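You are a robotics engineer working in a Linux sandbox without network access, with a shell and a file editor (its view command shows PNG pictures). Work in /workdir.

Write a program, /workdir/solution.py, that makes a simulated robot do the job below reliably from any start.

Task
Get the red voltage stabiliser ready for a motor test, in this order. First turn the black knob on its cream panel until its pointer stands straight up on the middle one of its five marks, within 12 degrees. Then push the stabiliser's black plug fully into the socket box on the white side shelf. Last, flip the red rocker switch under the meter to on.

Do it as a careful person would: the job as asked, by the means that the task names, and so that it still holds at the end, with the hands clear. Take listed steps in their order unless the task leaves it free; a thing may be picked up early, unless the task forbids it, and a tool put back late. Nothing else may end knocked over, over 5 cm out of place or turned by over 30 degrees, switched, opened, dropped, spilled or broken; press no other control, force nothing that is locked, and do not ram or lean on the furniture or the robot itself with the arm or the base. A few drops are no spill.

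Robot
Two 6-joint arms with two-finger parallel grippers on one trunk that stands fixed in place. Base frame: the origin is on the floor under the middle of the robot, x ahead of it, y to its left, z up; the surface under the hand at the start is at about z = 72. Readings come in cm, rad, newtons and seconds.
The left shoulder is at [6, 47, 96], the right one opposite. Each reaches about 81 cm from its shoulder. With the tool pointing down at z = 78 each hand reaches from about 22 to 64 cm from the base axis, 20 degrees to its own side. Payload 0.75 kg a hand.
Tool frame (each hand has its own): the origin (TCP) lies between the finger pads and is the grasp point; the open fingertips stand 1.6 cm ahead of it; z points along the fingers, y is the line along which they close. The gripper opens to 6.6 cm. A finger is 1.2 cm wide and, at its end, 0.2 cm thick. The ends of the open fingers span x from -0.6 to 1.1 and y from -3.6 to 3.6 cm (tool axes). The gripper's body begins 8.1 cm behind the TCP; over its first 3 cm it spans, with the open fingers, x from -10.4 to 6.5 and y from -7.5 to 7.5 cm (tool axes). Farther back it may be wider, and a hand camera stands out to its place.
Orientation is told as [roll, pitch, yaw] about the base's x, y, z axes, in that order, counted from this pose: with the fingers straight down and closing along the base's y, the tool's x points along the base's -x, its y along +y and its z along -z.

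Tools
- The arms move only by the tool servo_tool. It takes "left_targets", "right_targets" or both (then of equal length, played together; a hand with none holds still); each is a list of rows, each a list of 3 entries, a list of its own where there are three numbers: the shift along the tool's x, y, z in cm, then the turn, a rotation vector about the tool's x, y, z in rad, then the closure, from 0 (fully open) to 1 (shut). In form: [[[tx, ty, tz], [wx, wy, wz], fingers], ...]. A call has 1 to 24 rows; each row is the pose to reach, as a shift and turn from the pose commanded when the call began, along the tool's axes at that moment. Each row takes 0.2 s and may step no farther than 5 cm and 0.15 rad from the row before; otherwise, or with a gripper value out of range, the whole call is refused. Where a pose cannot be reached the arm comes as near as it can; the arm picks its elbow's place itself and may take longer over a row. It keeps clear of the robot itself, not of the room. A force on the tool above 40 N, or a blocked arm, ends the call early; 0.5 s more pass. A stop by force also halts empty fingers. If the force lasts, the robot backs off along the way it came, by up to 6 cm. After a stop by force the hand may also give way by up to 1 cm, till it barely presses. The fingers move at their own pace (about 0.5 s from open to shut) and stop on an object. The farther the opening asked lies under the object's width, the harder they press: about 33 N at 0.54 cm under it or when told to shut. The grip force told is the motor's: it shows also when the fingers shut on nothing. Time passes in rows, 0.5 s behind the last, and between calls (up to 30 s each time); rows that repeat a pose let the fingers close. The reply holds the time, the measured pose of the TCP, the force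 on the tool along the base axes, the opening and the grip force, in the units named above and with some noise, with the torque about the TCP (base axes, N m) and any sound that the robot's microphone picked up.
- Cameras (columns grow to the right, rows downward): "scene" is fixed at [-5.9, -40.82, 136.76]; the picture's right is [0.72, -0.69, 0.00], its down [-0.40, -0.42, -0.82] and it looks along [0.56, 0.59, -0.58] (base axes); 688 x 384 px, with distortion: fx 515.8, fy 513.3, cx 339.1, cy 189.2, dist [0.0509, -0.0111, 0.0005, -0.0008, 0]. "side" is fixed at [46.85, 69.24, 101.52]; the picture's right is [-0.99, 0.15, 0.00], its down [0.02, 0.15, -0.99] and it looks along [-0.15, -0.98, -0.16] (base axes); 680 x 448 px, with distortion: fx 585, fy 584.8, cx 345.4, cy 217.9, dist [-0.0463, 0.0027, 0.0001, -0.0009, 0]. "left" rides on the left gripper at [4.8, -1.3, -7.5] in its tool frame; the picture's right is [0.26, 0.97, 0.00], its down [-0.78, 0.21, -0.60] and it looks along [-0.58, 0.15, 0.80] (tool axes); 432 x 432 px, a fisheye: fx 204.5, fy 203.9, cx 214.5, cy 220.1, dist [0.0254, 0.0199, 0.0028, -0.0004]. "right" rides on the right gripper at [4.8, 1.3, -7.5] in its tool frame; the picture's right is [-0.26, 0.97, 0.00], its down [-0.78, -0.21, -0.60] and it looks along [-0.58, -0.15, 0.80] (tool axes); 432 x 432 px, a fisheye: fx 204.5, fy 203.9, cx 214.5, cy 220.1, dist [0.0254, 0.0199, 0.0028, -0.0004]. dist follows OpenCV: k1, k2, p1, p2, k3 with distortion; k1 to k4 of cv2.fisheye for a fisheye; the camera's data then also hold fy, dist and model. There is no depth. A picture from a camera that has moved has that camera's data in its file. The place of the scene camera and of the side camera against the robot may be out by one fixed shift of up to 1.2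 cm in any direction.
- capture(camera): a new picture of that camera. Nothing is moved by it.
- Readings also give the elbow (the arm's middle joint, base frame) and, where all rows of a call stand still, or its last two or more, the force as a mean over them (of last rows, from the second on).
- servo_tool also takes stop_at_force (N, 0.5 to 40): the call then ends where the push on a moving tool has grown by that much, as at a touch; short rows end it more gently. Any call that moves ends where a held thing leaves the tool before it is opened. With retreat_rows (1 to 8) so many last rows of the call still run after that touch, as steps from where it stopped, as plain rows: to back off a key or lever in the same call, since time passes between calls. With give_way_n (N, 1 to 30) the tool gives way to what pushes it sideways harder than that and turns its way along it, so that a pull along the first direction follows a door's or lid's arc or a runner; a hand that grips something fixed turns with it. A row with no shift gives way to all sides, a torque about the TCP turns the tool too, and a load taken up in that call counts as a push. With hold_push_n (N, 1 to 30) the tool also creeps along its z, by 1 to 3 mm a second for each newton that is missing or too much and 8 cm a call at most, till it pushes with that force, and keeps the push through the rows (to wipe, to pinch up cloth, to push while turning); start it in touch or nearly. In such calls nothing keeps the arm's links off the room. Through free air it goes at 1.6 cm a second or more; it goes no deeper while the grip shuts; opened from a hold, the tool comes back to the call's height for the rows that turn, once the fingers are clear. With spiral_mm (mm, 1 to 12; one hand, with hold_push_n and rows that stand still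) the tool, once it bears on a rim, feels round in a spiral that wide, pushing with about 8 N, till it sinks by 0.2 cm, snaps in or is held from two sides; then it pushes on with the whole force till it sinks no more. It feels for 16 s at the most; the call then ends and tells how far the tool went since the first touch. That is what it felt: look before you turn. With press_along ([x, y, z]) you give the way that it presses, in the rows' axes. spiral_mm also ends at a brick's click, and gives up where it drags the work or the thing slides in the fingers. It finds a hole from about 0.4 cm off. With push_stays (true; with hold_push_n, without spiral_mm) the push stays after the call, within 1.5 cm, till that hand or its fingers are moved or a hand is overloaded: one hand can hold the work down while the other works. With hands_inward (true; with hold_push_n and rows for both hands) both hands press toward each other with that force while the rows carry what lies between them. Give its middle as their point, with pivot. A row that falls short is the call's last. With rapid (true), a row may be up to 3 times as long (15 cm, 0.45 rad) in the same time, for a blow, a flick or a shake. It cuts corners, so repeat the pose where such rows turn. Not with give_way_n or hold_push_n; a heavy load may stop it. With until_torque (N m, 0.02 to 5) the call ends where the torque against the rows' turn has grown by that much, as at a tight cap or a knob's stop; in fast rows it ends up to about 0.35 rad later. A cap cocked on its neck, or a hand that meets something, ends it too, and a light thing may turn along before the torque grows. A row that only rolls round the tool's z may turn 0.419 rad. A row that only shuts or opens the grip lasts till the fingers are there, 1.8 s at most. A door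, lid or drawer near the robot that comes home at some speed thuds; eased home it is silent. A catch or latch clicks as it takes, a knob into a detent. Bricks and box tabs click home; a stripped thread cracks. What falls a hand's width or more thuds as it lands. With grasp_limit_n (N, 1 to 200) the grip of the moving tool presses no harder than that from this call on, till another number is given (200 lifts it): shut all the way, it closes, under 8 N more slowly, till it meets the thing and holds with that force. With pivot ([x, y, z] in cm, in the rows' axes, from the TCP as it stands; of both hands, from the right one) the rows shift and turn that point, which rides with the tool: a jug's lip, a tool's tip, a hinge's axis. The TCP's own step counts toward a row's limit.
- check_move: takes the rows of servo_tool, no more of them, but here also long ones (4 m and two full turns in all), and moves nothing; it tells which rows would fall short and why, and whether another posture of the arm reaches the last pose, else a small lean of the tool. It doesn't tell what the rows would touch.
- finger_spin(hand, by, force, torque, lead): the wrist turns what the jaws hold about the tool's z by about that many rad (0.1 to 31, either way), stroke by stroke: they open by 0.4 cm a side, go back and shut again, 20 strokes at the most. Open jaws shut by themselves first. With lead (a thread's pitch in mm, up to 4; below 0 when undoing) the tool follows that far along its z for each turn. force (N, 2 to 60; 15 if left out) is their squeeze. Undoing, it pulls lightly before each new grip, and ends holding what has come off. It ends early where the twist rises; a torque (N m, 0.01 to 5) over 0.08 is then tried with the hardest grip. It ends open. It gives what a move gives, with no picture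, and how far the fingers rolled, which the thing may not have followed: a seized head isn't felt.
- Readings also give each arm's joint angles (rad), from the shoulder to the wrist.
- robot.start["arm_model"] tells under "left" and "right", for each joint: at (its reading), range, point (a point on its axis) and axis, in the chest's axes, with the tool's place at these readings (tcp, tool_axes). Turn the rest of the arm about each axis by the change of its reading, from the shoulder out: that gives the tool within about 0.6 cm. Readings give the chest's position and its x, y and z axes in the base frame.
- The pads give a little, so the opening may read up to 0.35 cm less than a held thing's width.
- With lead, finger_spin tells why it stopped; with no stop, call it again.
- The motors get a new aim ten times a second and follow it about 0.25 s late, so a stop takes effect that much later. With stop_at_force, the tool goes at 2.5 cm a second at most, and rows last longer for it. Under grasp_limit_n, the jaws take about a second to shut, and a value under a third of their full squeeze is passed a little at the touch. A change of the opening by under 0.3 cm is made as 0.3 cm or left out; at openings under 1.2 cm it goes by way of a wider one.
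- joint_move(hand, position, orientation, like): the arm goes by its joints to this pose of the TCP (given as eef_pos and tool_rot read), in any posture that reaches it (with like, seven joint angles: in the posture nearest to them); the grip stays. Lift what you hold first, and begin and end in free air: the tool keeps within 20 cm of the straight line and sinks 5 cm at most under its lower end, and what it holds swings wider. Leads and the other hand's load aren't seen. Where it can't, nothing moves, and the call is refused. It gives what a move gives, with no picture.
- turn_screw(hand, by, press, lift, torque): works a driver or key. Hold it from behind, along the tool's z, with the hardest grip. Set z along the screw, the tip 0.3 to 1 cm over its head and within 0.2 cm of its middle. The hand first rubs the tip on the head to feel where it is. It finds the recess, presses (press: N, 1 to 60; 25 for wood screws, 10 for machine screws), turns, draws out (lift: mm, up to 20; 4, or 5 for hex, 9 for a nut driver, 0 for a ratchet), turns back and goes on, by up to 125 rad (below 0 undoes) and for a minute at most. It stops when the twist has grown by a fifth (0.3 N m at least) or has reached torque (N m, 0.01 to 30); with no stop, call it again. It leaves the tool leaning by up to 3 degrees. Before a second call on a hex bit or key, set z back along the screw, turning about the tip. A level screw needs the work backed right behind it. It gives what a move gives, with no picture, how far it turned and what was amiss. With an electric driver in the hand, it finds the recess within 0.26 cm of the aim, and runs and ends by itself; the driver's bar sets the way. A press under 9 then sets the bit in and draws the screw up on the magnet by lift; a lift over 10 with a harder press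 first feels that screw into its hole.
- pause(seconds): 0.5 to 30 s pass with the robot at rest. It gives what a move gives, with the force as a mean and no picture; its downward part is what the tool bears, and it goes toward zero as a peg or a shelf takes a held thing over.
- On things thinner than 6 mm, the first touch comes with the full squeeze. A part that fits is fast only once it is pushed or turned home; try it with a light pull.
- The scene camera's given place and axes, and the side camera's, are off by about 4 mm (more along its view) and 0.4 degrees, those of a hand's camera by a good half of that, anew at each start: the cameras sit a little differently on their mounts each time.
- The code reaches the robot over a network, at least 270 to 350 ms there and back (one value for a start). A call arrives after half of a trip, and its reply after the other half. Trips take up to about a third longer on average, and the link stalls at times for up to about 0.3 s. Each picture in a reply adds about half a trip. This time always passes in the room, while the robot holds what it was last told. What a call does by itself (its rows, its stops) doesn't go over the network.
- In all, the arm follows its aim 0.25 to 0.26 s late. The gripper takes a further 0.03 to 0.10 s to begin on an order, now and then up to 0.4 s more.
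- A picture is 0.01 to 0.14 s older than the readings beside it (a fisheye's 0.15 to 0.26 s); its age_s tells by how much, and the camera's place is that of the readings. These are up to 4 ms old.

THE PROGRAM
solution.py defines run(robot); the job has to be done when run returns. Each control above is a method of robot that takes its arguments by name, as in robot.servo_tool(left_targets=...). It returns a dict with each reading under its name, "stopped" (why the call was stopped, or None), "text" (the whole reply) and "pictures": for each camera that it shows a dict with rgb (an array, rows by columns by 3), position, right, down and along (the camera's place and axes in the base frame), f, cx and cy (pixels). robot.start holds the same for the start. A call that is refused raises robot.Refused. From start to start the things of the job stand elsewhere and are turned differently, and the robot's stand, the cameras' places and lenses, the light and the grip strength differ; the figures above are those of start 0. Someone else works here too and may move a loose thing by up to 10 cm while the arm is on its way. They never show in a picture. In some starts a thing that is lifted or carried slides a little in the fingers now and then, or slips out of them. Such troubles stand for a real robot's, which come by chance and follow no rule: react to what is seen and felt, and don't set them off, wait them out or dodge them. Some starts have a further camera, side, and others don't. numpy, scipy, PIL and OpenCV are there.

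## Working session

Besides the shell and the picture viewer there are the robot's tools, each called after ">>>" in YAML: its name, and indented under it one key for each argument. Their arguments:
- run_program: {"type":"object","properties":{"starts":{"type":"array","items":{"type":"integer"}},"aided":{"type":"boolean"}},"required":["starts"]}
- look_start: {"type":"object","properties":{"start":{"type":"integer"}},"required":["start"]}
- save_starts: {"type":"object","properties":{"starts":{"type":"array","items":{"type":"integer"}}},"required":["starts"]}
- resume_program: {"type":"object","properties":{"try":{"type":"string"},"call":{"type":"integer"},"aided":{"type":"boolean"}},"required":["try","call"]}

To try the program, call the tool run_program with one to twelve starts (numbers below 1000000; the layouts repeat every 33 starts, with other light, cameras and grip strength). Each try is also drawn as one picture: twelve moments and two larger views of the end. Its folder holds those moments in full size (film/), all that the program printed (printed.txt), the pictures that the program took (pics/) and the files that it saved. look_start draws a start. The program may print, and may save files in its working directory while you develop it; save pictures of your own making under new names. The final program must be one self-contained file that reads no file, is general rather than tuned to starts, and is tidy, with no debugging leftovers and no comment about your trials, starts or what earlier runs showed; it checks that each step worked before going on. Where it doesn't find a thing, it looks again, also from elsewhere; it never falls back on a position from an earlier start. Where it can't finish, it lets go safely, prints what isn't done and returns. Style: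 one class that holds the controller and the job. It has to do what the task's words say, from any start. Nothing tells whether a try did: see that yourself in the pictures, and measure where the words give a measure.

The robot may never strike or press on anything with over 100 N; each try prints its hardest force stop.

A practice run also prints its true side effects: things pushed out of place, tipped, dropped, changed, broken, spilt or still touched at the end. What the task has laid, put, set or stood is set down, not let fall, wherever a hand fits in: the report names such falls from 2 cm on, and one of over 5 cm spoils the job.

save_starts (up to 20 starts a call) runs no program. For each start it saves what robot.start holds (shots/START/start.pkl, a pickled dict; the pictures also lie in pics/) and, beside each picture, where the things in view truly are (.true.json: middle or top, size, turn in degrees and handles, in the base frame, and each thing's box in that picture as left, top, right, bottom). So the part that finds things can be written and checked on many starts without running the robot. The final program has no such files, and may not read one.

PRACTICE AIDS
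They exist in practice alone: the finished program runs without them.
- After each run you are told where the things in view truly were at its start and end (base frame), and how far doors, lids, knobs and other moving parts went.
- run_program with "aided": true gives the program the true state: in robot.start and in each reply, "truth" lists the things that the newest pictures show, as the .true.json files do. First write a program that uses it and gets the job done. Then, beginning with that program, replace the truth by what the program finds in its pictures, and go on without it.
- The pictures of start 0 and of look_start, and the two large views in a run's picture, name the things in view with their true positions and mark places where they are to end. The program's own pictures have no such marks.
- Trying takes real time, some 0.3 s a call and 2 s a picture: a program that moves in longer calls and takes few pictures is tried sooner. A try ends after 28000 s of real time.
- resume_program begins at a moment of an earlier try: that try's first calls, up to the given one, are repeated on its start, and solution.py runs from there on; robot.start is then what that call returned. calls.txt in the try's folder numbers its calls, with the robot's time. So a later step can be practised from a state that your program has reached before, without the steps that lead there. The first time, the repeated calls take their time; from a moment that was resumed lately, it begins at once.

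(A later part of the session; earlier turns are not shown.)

```bash
cd /workdir && cat dev/core0.py dev/e3.py dev/lib.py dev/a11.py dev/a10.py
```

```text
class Core:
    def __init__(self, robot):
        self.robot=robot; self.now=robot.start; self.grip={h:0. for h in HANDS}
        self.arm={}
        for h in HANDS:
            m=robot.start['arm_model'][h]; J=[0,1,3,4,5,6]
            pt=np.array(m['point'])+robot.start['chest position']; ax=np.array(m['axis']); tcp=np.array(m['tcp'])+robot.start['chest position']
            sign=np.sign([ax[0,2],1,1,ax[4]@(pt[5]-pt[3]),1,ax[6]@(tcp-pt[5])])
            up=pt[3]-pt[1]; heading=sign[0]*m['at'][0]
            self.arm[h]=dict(sign=sign,shoulder=pt[1],links=[np.linalg.norm(v) for v in (up,pt[5]-pt[3],tcp-pt[5])],
                crook=np.arctan2(up[0]*np.cos(heading)+up[1]*np.sin(heading),up[2])-m['at'][1],range=np.sort(np.array(m['range'])[J]*sign[:,None],1))
        self.aim={h:self.tool(h) for h in HANDS}; self.log=[]; self.truth={}; self.take(robot.start,'start')
        self.obst=[]
    def take(self,rep,tag,**extra):
        if 'clock' in rep: self.now=rep
        for t in rep.get('truth') or []: self.truth[t['name']]=t
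        self.log.append(dict(tag=tag,now={k:v for k,v in self.now.items() if k not in('pictures','truth','arm_model')},aim=dict(self.aim),truth=rep.get('truth'),**extra)); return rep
    def tool(self,h): return pose(self.now[h+'_eef_pos'],Rotation.from_euler('xyz',self.now[h+'_tool_rot']).as_matrix()@TOOL_DOWN)
    def joints(self,h): return np.delete(self.now[h+'_joint angles'],2)*self.arm[h]['sign']
    def chain(self,h,q):
        a=self.arm[h]; q=np.atleast_2d(q); l1,l2,l3=a['links']
        def reach(t): return np.column_stack([np.sin(t)*np.cos(q[:,0]),np.sin(t)*np.sin(q[:,0]),np.cos(t)])
        elbow=a['shoulder']+l1*reach(q[:,1]+a['crook']); wrist=elbow+l2*reach(q[:,1]+q[:,2])
        R=(Rotation.from_euler('ZY',np.column_stack([q[:,0],q[:,1]+q[:,2]]))*Rotation.from_euler('ZYZ',q[:,3:])).as_matrix()
        T=np.tile(np.eye(4),(len(q),1,1)); T[:,:3,:3]=R; T[:,:3,3]=wrist+l3*R[:,:,2]
        return T,elbow,wrist
    def solve(self,h,T,margin=0.):
        a=self.arm[h]; l1,l2,l3=a['links']; w=T[:3,3]-l3*T[:3,2]-a['shoulder']; d=np.linalg.norm(w)
        if not 15<d<l1+l2-.05: return None
        upper=np.arctan2(np.hypot(w[0],w[1]),w[2])-np.arccos((l1*l1+d*d-l2*l2)/(2*l1*d))
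        fore=upper+np.pi-np.arccos((l1*l1+l2*l2-d*d)/(2*l1*l2)); heading=np.arctan2(w[1],w[0])
        M=(pose(turn=UP*heading)@pose(turn=(0,fore,0)))[:3,:3].T@T[:3,:3]
        q=np.array([heading,upper-a['crook'],fore-upper+a['crook'],np.arctan2(M[1,2],M[0,2]),np.arccos(np.clip(M[2,2],-1,1)),np.arctan2(M[2,1],-M[2,0])])
        return q if self.slack(h,q)>=margin else None
    def slack(self,h,q):
        a=self.arm[h]; return min((q-a['range'][:,0]).min(),(a['range'][:,1]-q).min(),q[4]-.15,(q[2]-a['crook']-.15)/2)
    def balls(self,h,q,opening=6.6):
        T,e,w=self.chain(h,q); o=opening/2
        L=[(x,s*(o+y),z,r) for s in(-1,1) for x,y,z,r in((.25,.1,1.1,.5),(0,.3,-.8,1.0),(-1,.6,-3.3,1.2),(1,.6,-3.3,1.2),(-1.8,1,-5.8,1.4),(1.8,1,-5.8,1.4))]
        L+=[(x,y,-9.6,1.6) for x in(-1.8,1.8) for y in(-6.2,-3,0,3,6.2)]+[(5,-1.3 if h=='left' else 1.3,-8.3,1.7),(0,0,-13,3.5),(0,0,-17,3.3),(-5,0,-13,2)]
        L+=[(x,y,z,1.5) for y in(-1.1,1.1) for x,z in((-9,-10.3),(-7,-9.6),(-8.6,-12.5))]
        L=np.array(L); P=np.einsum('nij,kj->nki',T[:,:3,:3],L[:,:3])+T[:,None,:3,3]
        t=np.linspace(0,1,7)[None,:,None]; s=self.arm[h]['shoulder']
        return np.concatenate([P,e[:,None]+t*(w-e)[:,None],(s+t*(e-s)[:,None])[:,3:]],1),np.r_[L[:,3],np.full(11,3.5)]
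    def clearance(self,h,q,opening=6.6,skip=()):
        P,r=self.balls(h,q,opening); d=np.full(P.shape[:2],99.)
        for name,T,lo,hi in self.obst:
            if name not in skip: d=np.minimum(d,box_distance(P,T,lo,hi))
        o=HANDS[h=='left']; Q,ro=self.balls(o,self.joints(o))
        d=np.minimum(d,(np.linalg.norm(P[:,:,None]-Q[0],axis=-1)-ro).min(-1)-1)
        return (d-r).min(1)
    def send(self,h,poses,hold=2,tag='move',**kw):
        poses=list(poses)+[poses[-1]]*hold
        for i in range(0,len(poses),24):
            part=poses[i:i+24]; back=inv(self.aim[h])
            rows=[[(back@T)[:3,3].tolist(),rotvec(back@T).tolist(),self.grip[h]] for T in part]
            q0=self.joints(h)
            rep=self.robot.servo_tool(**{h+'_targets':rows},**kw); self.aim[h]=part[-1]
            self.take(rep,tag,h=h,q0=q0,path=[self.solve(h,T,-1) for T in part])
            if rep['stopped']: print('STOPPED',rep['stopped']); self.aim[h]=self.tool(h); break
        return rep
    def between(self,h,qa,qb,step=3.,turn=.12):
        T=self.chain(h,np.linspace(qa,qb,11))[0]; g=np.array([gap(a,b) for a,b in zip(T,T[1:])]).max(0)*10
        n=int(max(g[0]/step,g[1]/turn,np.abs(qb-qa).max()/.2))+1
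        return np.linspace(qa,qb,n+1)[1:]
    def route(self,h,goal,want=2.5):
        qa=self.joints(h); ends=self.clearance(h,[qa,goal]); rng=np.random.default_rng(0)
        def ok(stops):
            path=np.vstack([self.between(h,a,b) for a,b in zip(stops,stops[1:])]); P=self.chain(h,path)[0][:,:3,3]
            need=np.minimum(want,np.minimum(ends[0]-.3+.15*np.linalg.norm(P-self.tool(h)[:3,3],axis=1),ends[1]-.3+.15*np.linalg.norm(P-P[-1],axis=1)))
            return path if (self.clearance(h,path)>=need).all() else None
        def lifted(q,back,up):
            T=self.chain(h,q)[0][0]; return self.solve(h,pose(UP*up)@T@pose((0,0,-back)),.03)
        opts=[(0,0),(6,0),(4,5),(0,10),(6,12)]
        for a,b in sorted(itertools.product(opts,opts),key=lambda ab:np.sum(ab)):
            stops=[qa,lifted(qa,*a) if any(a) else None,lifted(goal,*b) if any(b) else None,goal]
            path=ok([s for s in stops if s is not None])
            if path is not None: return path
        for i in range(200):
            via=(qa+goal)/2+rng.normal(size=6)*.35
            if self.slack(h,via)<.05: continue
            path=ok([s for s in (qa,lifted(qa,5,2),via,lifted(goal,5,2),goal) if s is not None])
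            if path is not None: return path
    def travel(self,h,T,clear=2.):
        q=self.solve(h,T,.04)
        if q is None: print('no ik',h,T[:3,3].round(1)); return False
        c=self.clearance(h,q)[0]
        if c<clear: print('no room',h,T[:3,3].round(1),round(c,1)); return False
        path=self.route(h,q)
        if path is None: print('no route'); return False
        rep=self.send(h,self.chain(h,path)[0]); 
        if gap(self.tool(h),T)[0]>2.5: print('FAR',gap(self.tool(h),T),rep['text'][-300:])
        return True
    def look(self,c,tag=''):
        rep=self.robot.capture(camera=c); pic=dict(rep['pictures'][c]); self.take(rep,'look',cam=c,what=tag,pic=pic); return pic
    def know(self):
        T=self.truth; v=T['voltage stabiliser']; a=v['yaw']*DEG; n=np.array([-np.sin(a),np.cos(a),0])
        self.panel=facing(np.r_[v['centre'][:2],72]+14.55*n,n,np.cross(UP,n))
        self.socket=pose(np.r_[T['socket']['centre'][:2],73.4],UP*T['socket']['yaw']*DEG)
        p=T['stabiliser plug']; self.plug=pose(np.r_[p['centre'][:2],75],UP*p['yaw']*DEG)@pose((0,1.05,0))
        I=np.eye(4)
        self.obst=[('table',I,(-99,-199,0),(199,199,72)),('trunk',I,(-20,-58,78),(17.6,58,84)),('box',self.panel,(-10.8,0,-30),(10.8,17.2,0.3)),('knob',self.panel,(2.4,5.8,0),(6.1,9.4,2.4)),
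            ('socket',self.socket,(-5,-5,-9),(5,5,0)),('pipe',self.socket,(7.1,-1,-9),(9.1,1,150)),('plug',self.plug,(-1.7,-4,-3),(1.7,1.2,1.1))]
import pickle
def run(robot):
    c=Core(robot); c.know()
    try:
        def park(h):
            s=1 if h=='left' else -1
            c.travel(h,facing((27,38*s,103),(.3,0,-1),(-1,0,0)),1)
        def view(h,F,at,pit,az,dist,tag,roll=0):
            z=np.array([np.cos(az)*np.cos(pit),np.sin(az)*np.cos(pit),-np.sin(pit)])
            T=facing(apply(F,at)-dist*z,z,(-np.cos(az),-np.sin(az),-.2))@pose(turn=UP*roll)
            if c.travel(h,T): c.look(h,tag)
        az=np.arctan2(-c.panel[1,2],-c.panel[0,2])
        park('left')
        for at,pit,da,dist in (((0,8,0),45,0,16),((0,8,0),40,20,12),((4,7,2),35,0,5),((4,7,2),35,35,5),((4,8,3),60,50,7),((4,8,3),40,70,7),((-4,8,3),45,25,8),((-7,5,2),40,20,6),((4,9,6),75,60,6),((4,9,6),80,90,6)):
            view('right',c.panel,at,pit*DEG,az+da*DEG,dist,'panel')
        view('right',c.plug,(0,0,0),70*DEG,.9,8,'plug');view('right',c.plug,(0,0,0),50*DEG,.9,6,'plug')
        park('right')
        for at,pit,da,dist in (((0,8,0),45,0,16),((4,7,2),35,-20,6),((-7,5,2),40,0,6),((-3,7,2),45,-35,8)):
            view('left',c.panel,at,pit*DEG,az+da*DEG,dist,'panel')
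        a=np.arctan2(c.socket[1,3]-47,c.socket[0,3]-6)
        for at,pit,da,dist in (((0,0,6),65,0,8),((0,0,4),55,0,4),((0,0,5),55,-20,1),((0,0,5),55,20,1),((0,0,5),45,0,0),((0,0,4),62,0,0)):
            view('left',c.socket,at,pit*DEG,a+da*DEG,dist,'socket')
        a=np.arctan2(c.plug[1,3]-47,c.plug[0,3]-6)
        for pit,da,dist in ((85,0,12),(80,0,6),(55,0,6),(55,40,5.5),(55,-40,5.5),(55,80,5.5),(55,-80,5.5),(40,0,6),(65,20,5)):
            view('left',c.plug,(0,0,0),pit*DEG,a+da*DEG,dist,'plug')
    finally:
        pickle.dump(c.log,open('log.pkl','wb'))
exec(open('src/00_head.py').read()); exec(open('dev/core0.py').read()); exec(open('dev/cam.py').read())
import pickle,json,glob,sys
from mont import mont
def camT(pic): p,R=campose(pic); return pose(p,R)
def loadstart(s):
    st=pickle.load(open(f'shots/{s}/start.pkl','rb')); st['truth']=[t for f in glob.glob(f'shots/{s}/pics/*.true.json') for t in json.load(open(f))['things']]
    return st
def core(s):
    class R: start=loadstart(s)
    c=Core(R); c.know(); return c
def zoom(pic,uv,half,size=400,gain=1.3):
    k=size//(2*half); x,y=int(uv[0]),int(uv[1]); return crop(pic,x-half,y-half,x+half,y+half,k,gain=gain)
exec(open('src/10_vision.py').read())
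def overlay(view,shape,T,half=None,size=432,gain=1.4,others=()):
    o,px,n=drawn(view,shape,T)
    c=(px.min(0)+px.max(0))/2; half=half or max(20,(px.max(0)-px.min(0)).max()*.6); k=size/(2*half)
    M=np.array([[k,0,size/2-k*c[0]],[0,k,size/2-k*c[1]]])
    rgb=view.rgb[...,::-1]*gain; rgb=rgb.copy(); rgb[...,0]+=40*(1-view.free)
    im=np.clip(cv2.warpAffine(rgb,M,(size,size),flags=cv2.INTER_CUBIC),0,255).astype(np.uint8)
    for sh,TT,col in list(others)+[(shape,T,None)]:
        o,px,n=drawn(view,sh,TT)
        for p,kind in zip(px,o[:,6]):
            q=M@np.r_[p,1]; cv2.circle(im,(int(q[0]*16),int(q[1]*16)),18,col or [(0,255,0),(0,255,255),(255,0,255)][int(kind)],-1,cv2.LINE_AA,4)
    return im
def toolT(now,h): return pose(now[h+'_eef_pos'],Rotation.from_euler('xyz',now[h+'_tool_rot']).as_matrix()@TOOL_DOWN)
def calibrate(items,make,par,psig,spread,rounds=6,reach=(3,2,2,2,1.5,1.5),verbose=True):
    """items: list of dict(view,T,prior[,extra]); make(par,item)->shape with a fixed number of rows for a fixed eye"""
    par=np.array(par,float); par0=par.copy(); psig=np.broadcast_to(psig,par.shape)
    for it in range(rounds):
        H=np.diag(1/psig**2); g=-(par-par0)/psig**2; Q=[]; blocks=[]
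        for I in items:
            v=I['view']; sh=make(par,I); I['T'],q,vis=refine(v,sh,I['T'],spread,I['prior'],reaches=(reach[min(it,len(reach)-1)],2,1.5)); I['q']=q; Q.append(q)
            o,px,n=drawn(v,sh,I['T']); way,st=nearest_edges(v,o[:,6],px,n,2); w=2*st/(1+(way/.7)**2)**2
            seen=inv(v.place)@I['T']; eye=inv(seen)[:3,3]
            A=np.column_stack([((project(v,apply(seen@pose(d[:3],d[3:]),o[:,:3]))-px)*n).sum(1) for d in 1e-4*np.eye(6)])/1e-4
            cols=[]
            for d in 1e-5*np.eye(len(par)):
                o2=make(par+d,I)(eye); cols.append(((project(v,apply(seen,o2[:,:3]))-px)*n).sum(1)/1e-5 if len(o2)==len(o) else np.zeros(len(o)))
            B=np.column_stack(cols); S=np.diag(1/np.square(spread)); off=inv(I['prior'])@I['T']
            Haa=np.linalg.inv((A.T*w)@A+S); Hab=(A.T*w)@B; ga=(A.T*w)@way-S@np.r_[off[:3,3],rotvec(off)]
            H+=(B.T*w)@B-Hab.T@Haa@Hab; g+=(B.T*w)@way-Hab.T@Haa@ga; blocks.append((Haa,Hab,ga))
        d=np.linalg.solve(H,g); par=par+d
        for I,(Haa,Hab,ga) in zip(items,blocks):
            s=Haa@(ga-Hab@d); I['T']=I['T']@pose(s[:3],s[3:])
        if verbose: print(it,'quality',np.round([np.min(Q),np.mean(Q)],3),'step',np.abs(d).max().round(3))
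    return par,np.sqrt(np.diag(np.linalg.inv(H)))
exec(open('dev/lib.py').read())
def hide_fingers(v,T,opening):
    o=opening/2
    for s in(-1,1):
        hide(v,apply(T,[(x,s*(o+y),z) for x,y,z in ((1.1,.3,1.75),(1.0,-.12,1.75),(-.3,-.12,1.75),(-2.8,.5,-5.2),(-2.2,.5,-8),(2.9,.5,-8),(3.1,2.4,-5.4),(2.1,2.4,-3.6))]))
    v.free[385:]=0
def block(eye,x,y,w,h,top,kind,n):
    rows=[]
    for (a,b),(c,d),out in (((-1,-1),(-1,1),eye[0]<x-w/2),((-1,1),(1,1),eye[1]>y+h/2),((1,1),(1,-1),eye[0]>x+w/2),((1,-1),(-1,-1),eye[1]<y-h/2)):
        z=0 if out else top; A=np.array([x+a*w/2,y+b*h/2,z]);B=np.array([x+c*w/2,y+d*h/2,z])
        rows+=[np.r_[A+(B-A)*(k+1)/(n+1),unit(B-A),kind] for k in range(n)]
    return np.array(rows)
def seg(A,B,kind,n):
    A=np.array(A,float);B=np.array(B,float); return np.array([np.r_[A+(B-A)*(k+.5)/n,unit(B-A),kind] for k in range(n)])
def stack(eye,x,y,discs,count):
    R=np.array([ring(x,y,z,r,STEP,count) for z,r in discs]); out=unit(R[0,:,:3]-[x,y,discs[0][0]])
    flat=eye+(R[...,:3]-eye)*(eye[2]/(eye[2]-R[...,2:3]))
    return R[(flat*out).sum(-1).argmax(0),np.arange(count)]
names='mx my mw mh mz iw ih iz sx sy sw sh sz lx ly lr lz kr kz kr2 kz2 left right top bottom'.split()
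par=np.array([-5.35,11.2,6.95,5.75,.4,6.3,5.15,.4,-7.37,3.7,1.4,2.15,.8,-3.83,4.,.54,.1,1.92,.3,1.7,1.5,-10.5,10.5,17,.75])
def make(par,I):
    p=SimpleNamespace(**dict(zip(names,par)))
    def shape(eye):
        c=[(p.mx+a*p.iw/2,p.my+b*p.ih/2,p.iz) for a,b in((-1,-1),(1,-1),(1,1),(-1,1))]
        return np.vstack([block(eye,p.mx,p.my,p.mw,p.mh,p.mz,STEP,8),*[seg(c[i],c[(i+1)%4],STEP,8) for i in range(4)],block(eye,p.sx,p.sy,p.sw,p.sh,p.sz,STEP,3),
          ring(p.lx,p.ly,p.lz,p.lr,STEP,8),stack(eye,4.25,7.6,((0,p.kr),(p.kz,p.kr),(p.kz2,p.kr2)),24),
          seg((p.left,2,0),(p.left,16.5,0),EDGE,12),seg((p.right,1.5,0),(p.right,16.5,0),EDGE,12),seg((-10,p.top,0),(10,p.top,0),EDGE,14),seg((-8,p.bottom,0),(10,p.bottom,0),STEP,14)])
    return shape
if __name__=='__main__':
  items=[]; sh=make(par,None)
  for run,s in (('005_start3',3),('005_start2',2)):
    c=core(s); L=pickle.load(open(f'runs/{run}/log.pkl','rb'))
    for i,l in enumerate(L):
        if l['tag']=='look' and l['what']=='panel':
            v=make_view(l['pic'],camT(l['pic'])); hide_fingers(v,toolT(l['now'],l['cam']),6.6); C=v.place
            G=[C@pose((0,0,d),(0,0,r*DEG))@inv(C)@c.panel for r in(-6,-3,0,3,6) for d in(-1,0,1)]
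            r=locate(v,sh,c.panel,[2]*3+[.08]*3,60); v.maps=None
            items.append(dict(view=v,T=r[0],prior=r[0],s=s,l=l,true=c.panel)); print(round(r[1],2),end=' ')
  SG=np.full(len(par),.3); SG[8:10]=.02
  par,sd=calibrate(items,make,par,SG,[2]*3+[.1]*3,8,verbose=False)
  print({n:(round(float(a),2),round(float(b),2)) for n,a,b in zip(names,par,sd)})
  for I in items:
    h=I['l']['cam']; T=toolT(I['l']['now'],h); Tt=I['true']@inv(I['T'])@T; E=inv(T)@Tt
    print(I['s'],h,'q %.2f'%I['q'],'dp',(Tt[:3,3]-T[:3,3]).round(2),'rot(tool)',(rotvec(E)/DEG).round(1),np.round(I['l']['now'][h+'_joint angles'],2))
  mont([overlay(I['view'],make(par,I),I['T'],size=440) for I in [items[k] for k in (4,7,10,12)]],'dev/m.png',4)
exec(open('dev/lib.py').read())
par=np.array([[1.02, 3.16, 1.26], [0.1, 3.14, 1.21], [0.43, 3.32, -0.45], [-1.4, 3.8, -5.64], [-2.19, 3.76, -5.33], [2.0, 3.72, -3.93], [1.23, 3.69, -4.42], [2.06, 5.35, -3.77], [0.39, 3.86, -6.35], [-1.02, 3.99, -6.29], [0.95, 3.26, 1.53], [1.5, 3.86, -5.63]]); par=((par-[4.77,0,-7.45])*1.04+[4.77,0,-7.45]).ravel(); SG=np.full(36,.3); par[[1,4]]=3.3; par[[2,5,32]]=1.6; SG[[1,2,4,5,32]]=.002
def make(par,I):
    P=par.reshape(-1,3); rows=[]
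    for s in(-1,1):
        Q=P*[1,s,1]
        for a,b,n in((0,1,3),(1,4,14),(2,3,10),(2,6,8),(0,5,8),(10,7,12),(3,11,6)):
            t=(np.arange(n)+1)/(n+1); rows+=[np.r_[Q[a]+(Q[b]-Q[a])*k,unit(Q[b]-Q[a]),EDGE] for k in t]
        for c in(8,9):
            pass
    rows=np.array(rows); return lambda eye:rows
items=[]
sh=make(par,None)
for s in range(0,33):
    st=loadstart(s)
    for h in HANDS:
        M=inv(toolT(st,h))@camT(st['pictures'][h]); v=make_view(st['pictures'][h],M)
        c=search(v,sh,[pose((x,y,z)) for x in(-.6,-.3,0,.3,.6) for y in(-.6,-.3,0,.3,.6) for z in (-.4,0,.4)],1,3,1); v.maps=None
        r=max([refine(v,sh,T,[.3]*3+[.005]*3,np.eye(4)) for _,T,_ in c],key=lambda r:r[1]); v.rgb=v.rgb if s<2 else None
        items.append(dict(view=v,T=r[0],prior=np.eye(4),s=s,h=h))
par,sd=calibrate(items,make,par,SG,[.25]*3+[.005]*3,8)
print(par.reshape(-1,3).round(2).tolist()); E=np.array([I['T'][:3,3] for I in items]); print(E.mean(0),E.std(0),np.abs(E).max(0)); print(np.round(sorted(I['q'] for I in items),2)[:12])
print(E[0::2].mean(0),E[1::2].mean(0))
mont([overlay(I['view'],make(par,I),I['T'],size=520) for I in items[:2]],'dev/m.png',2)
```

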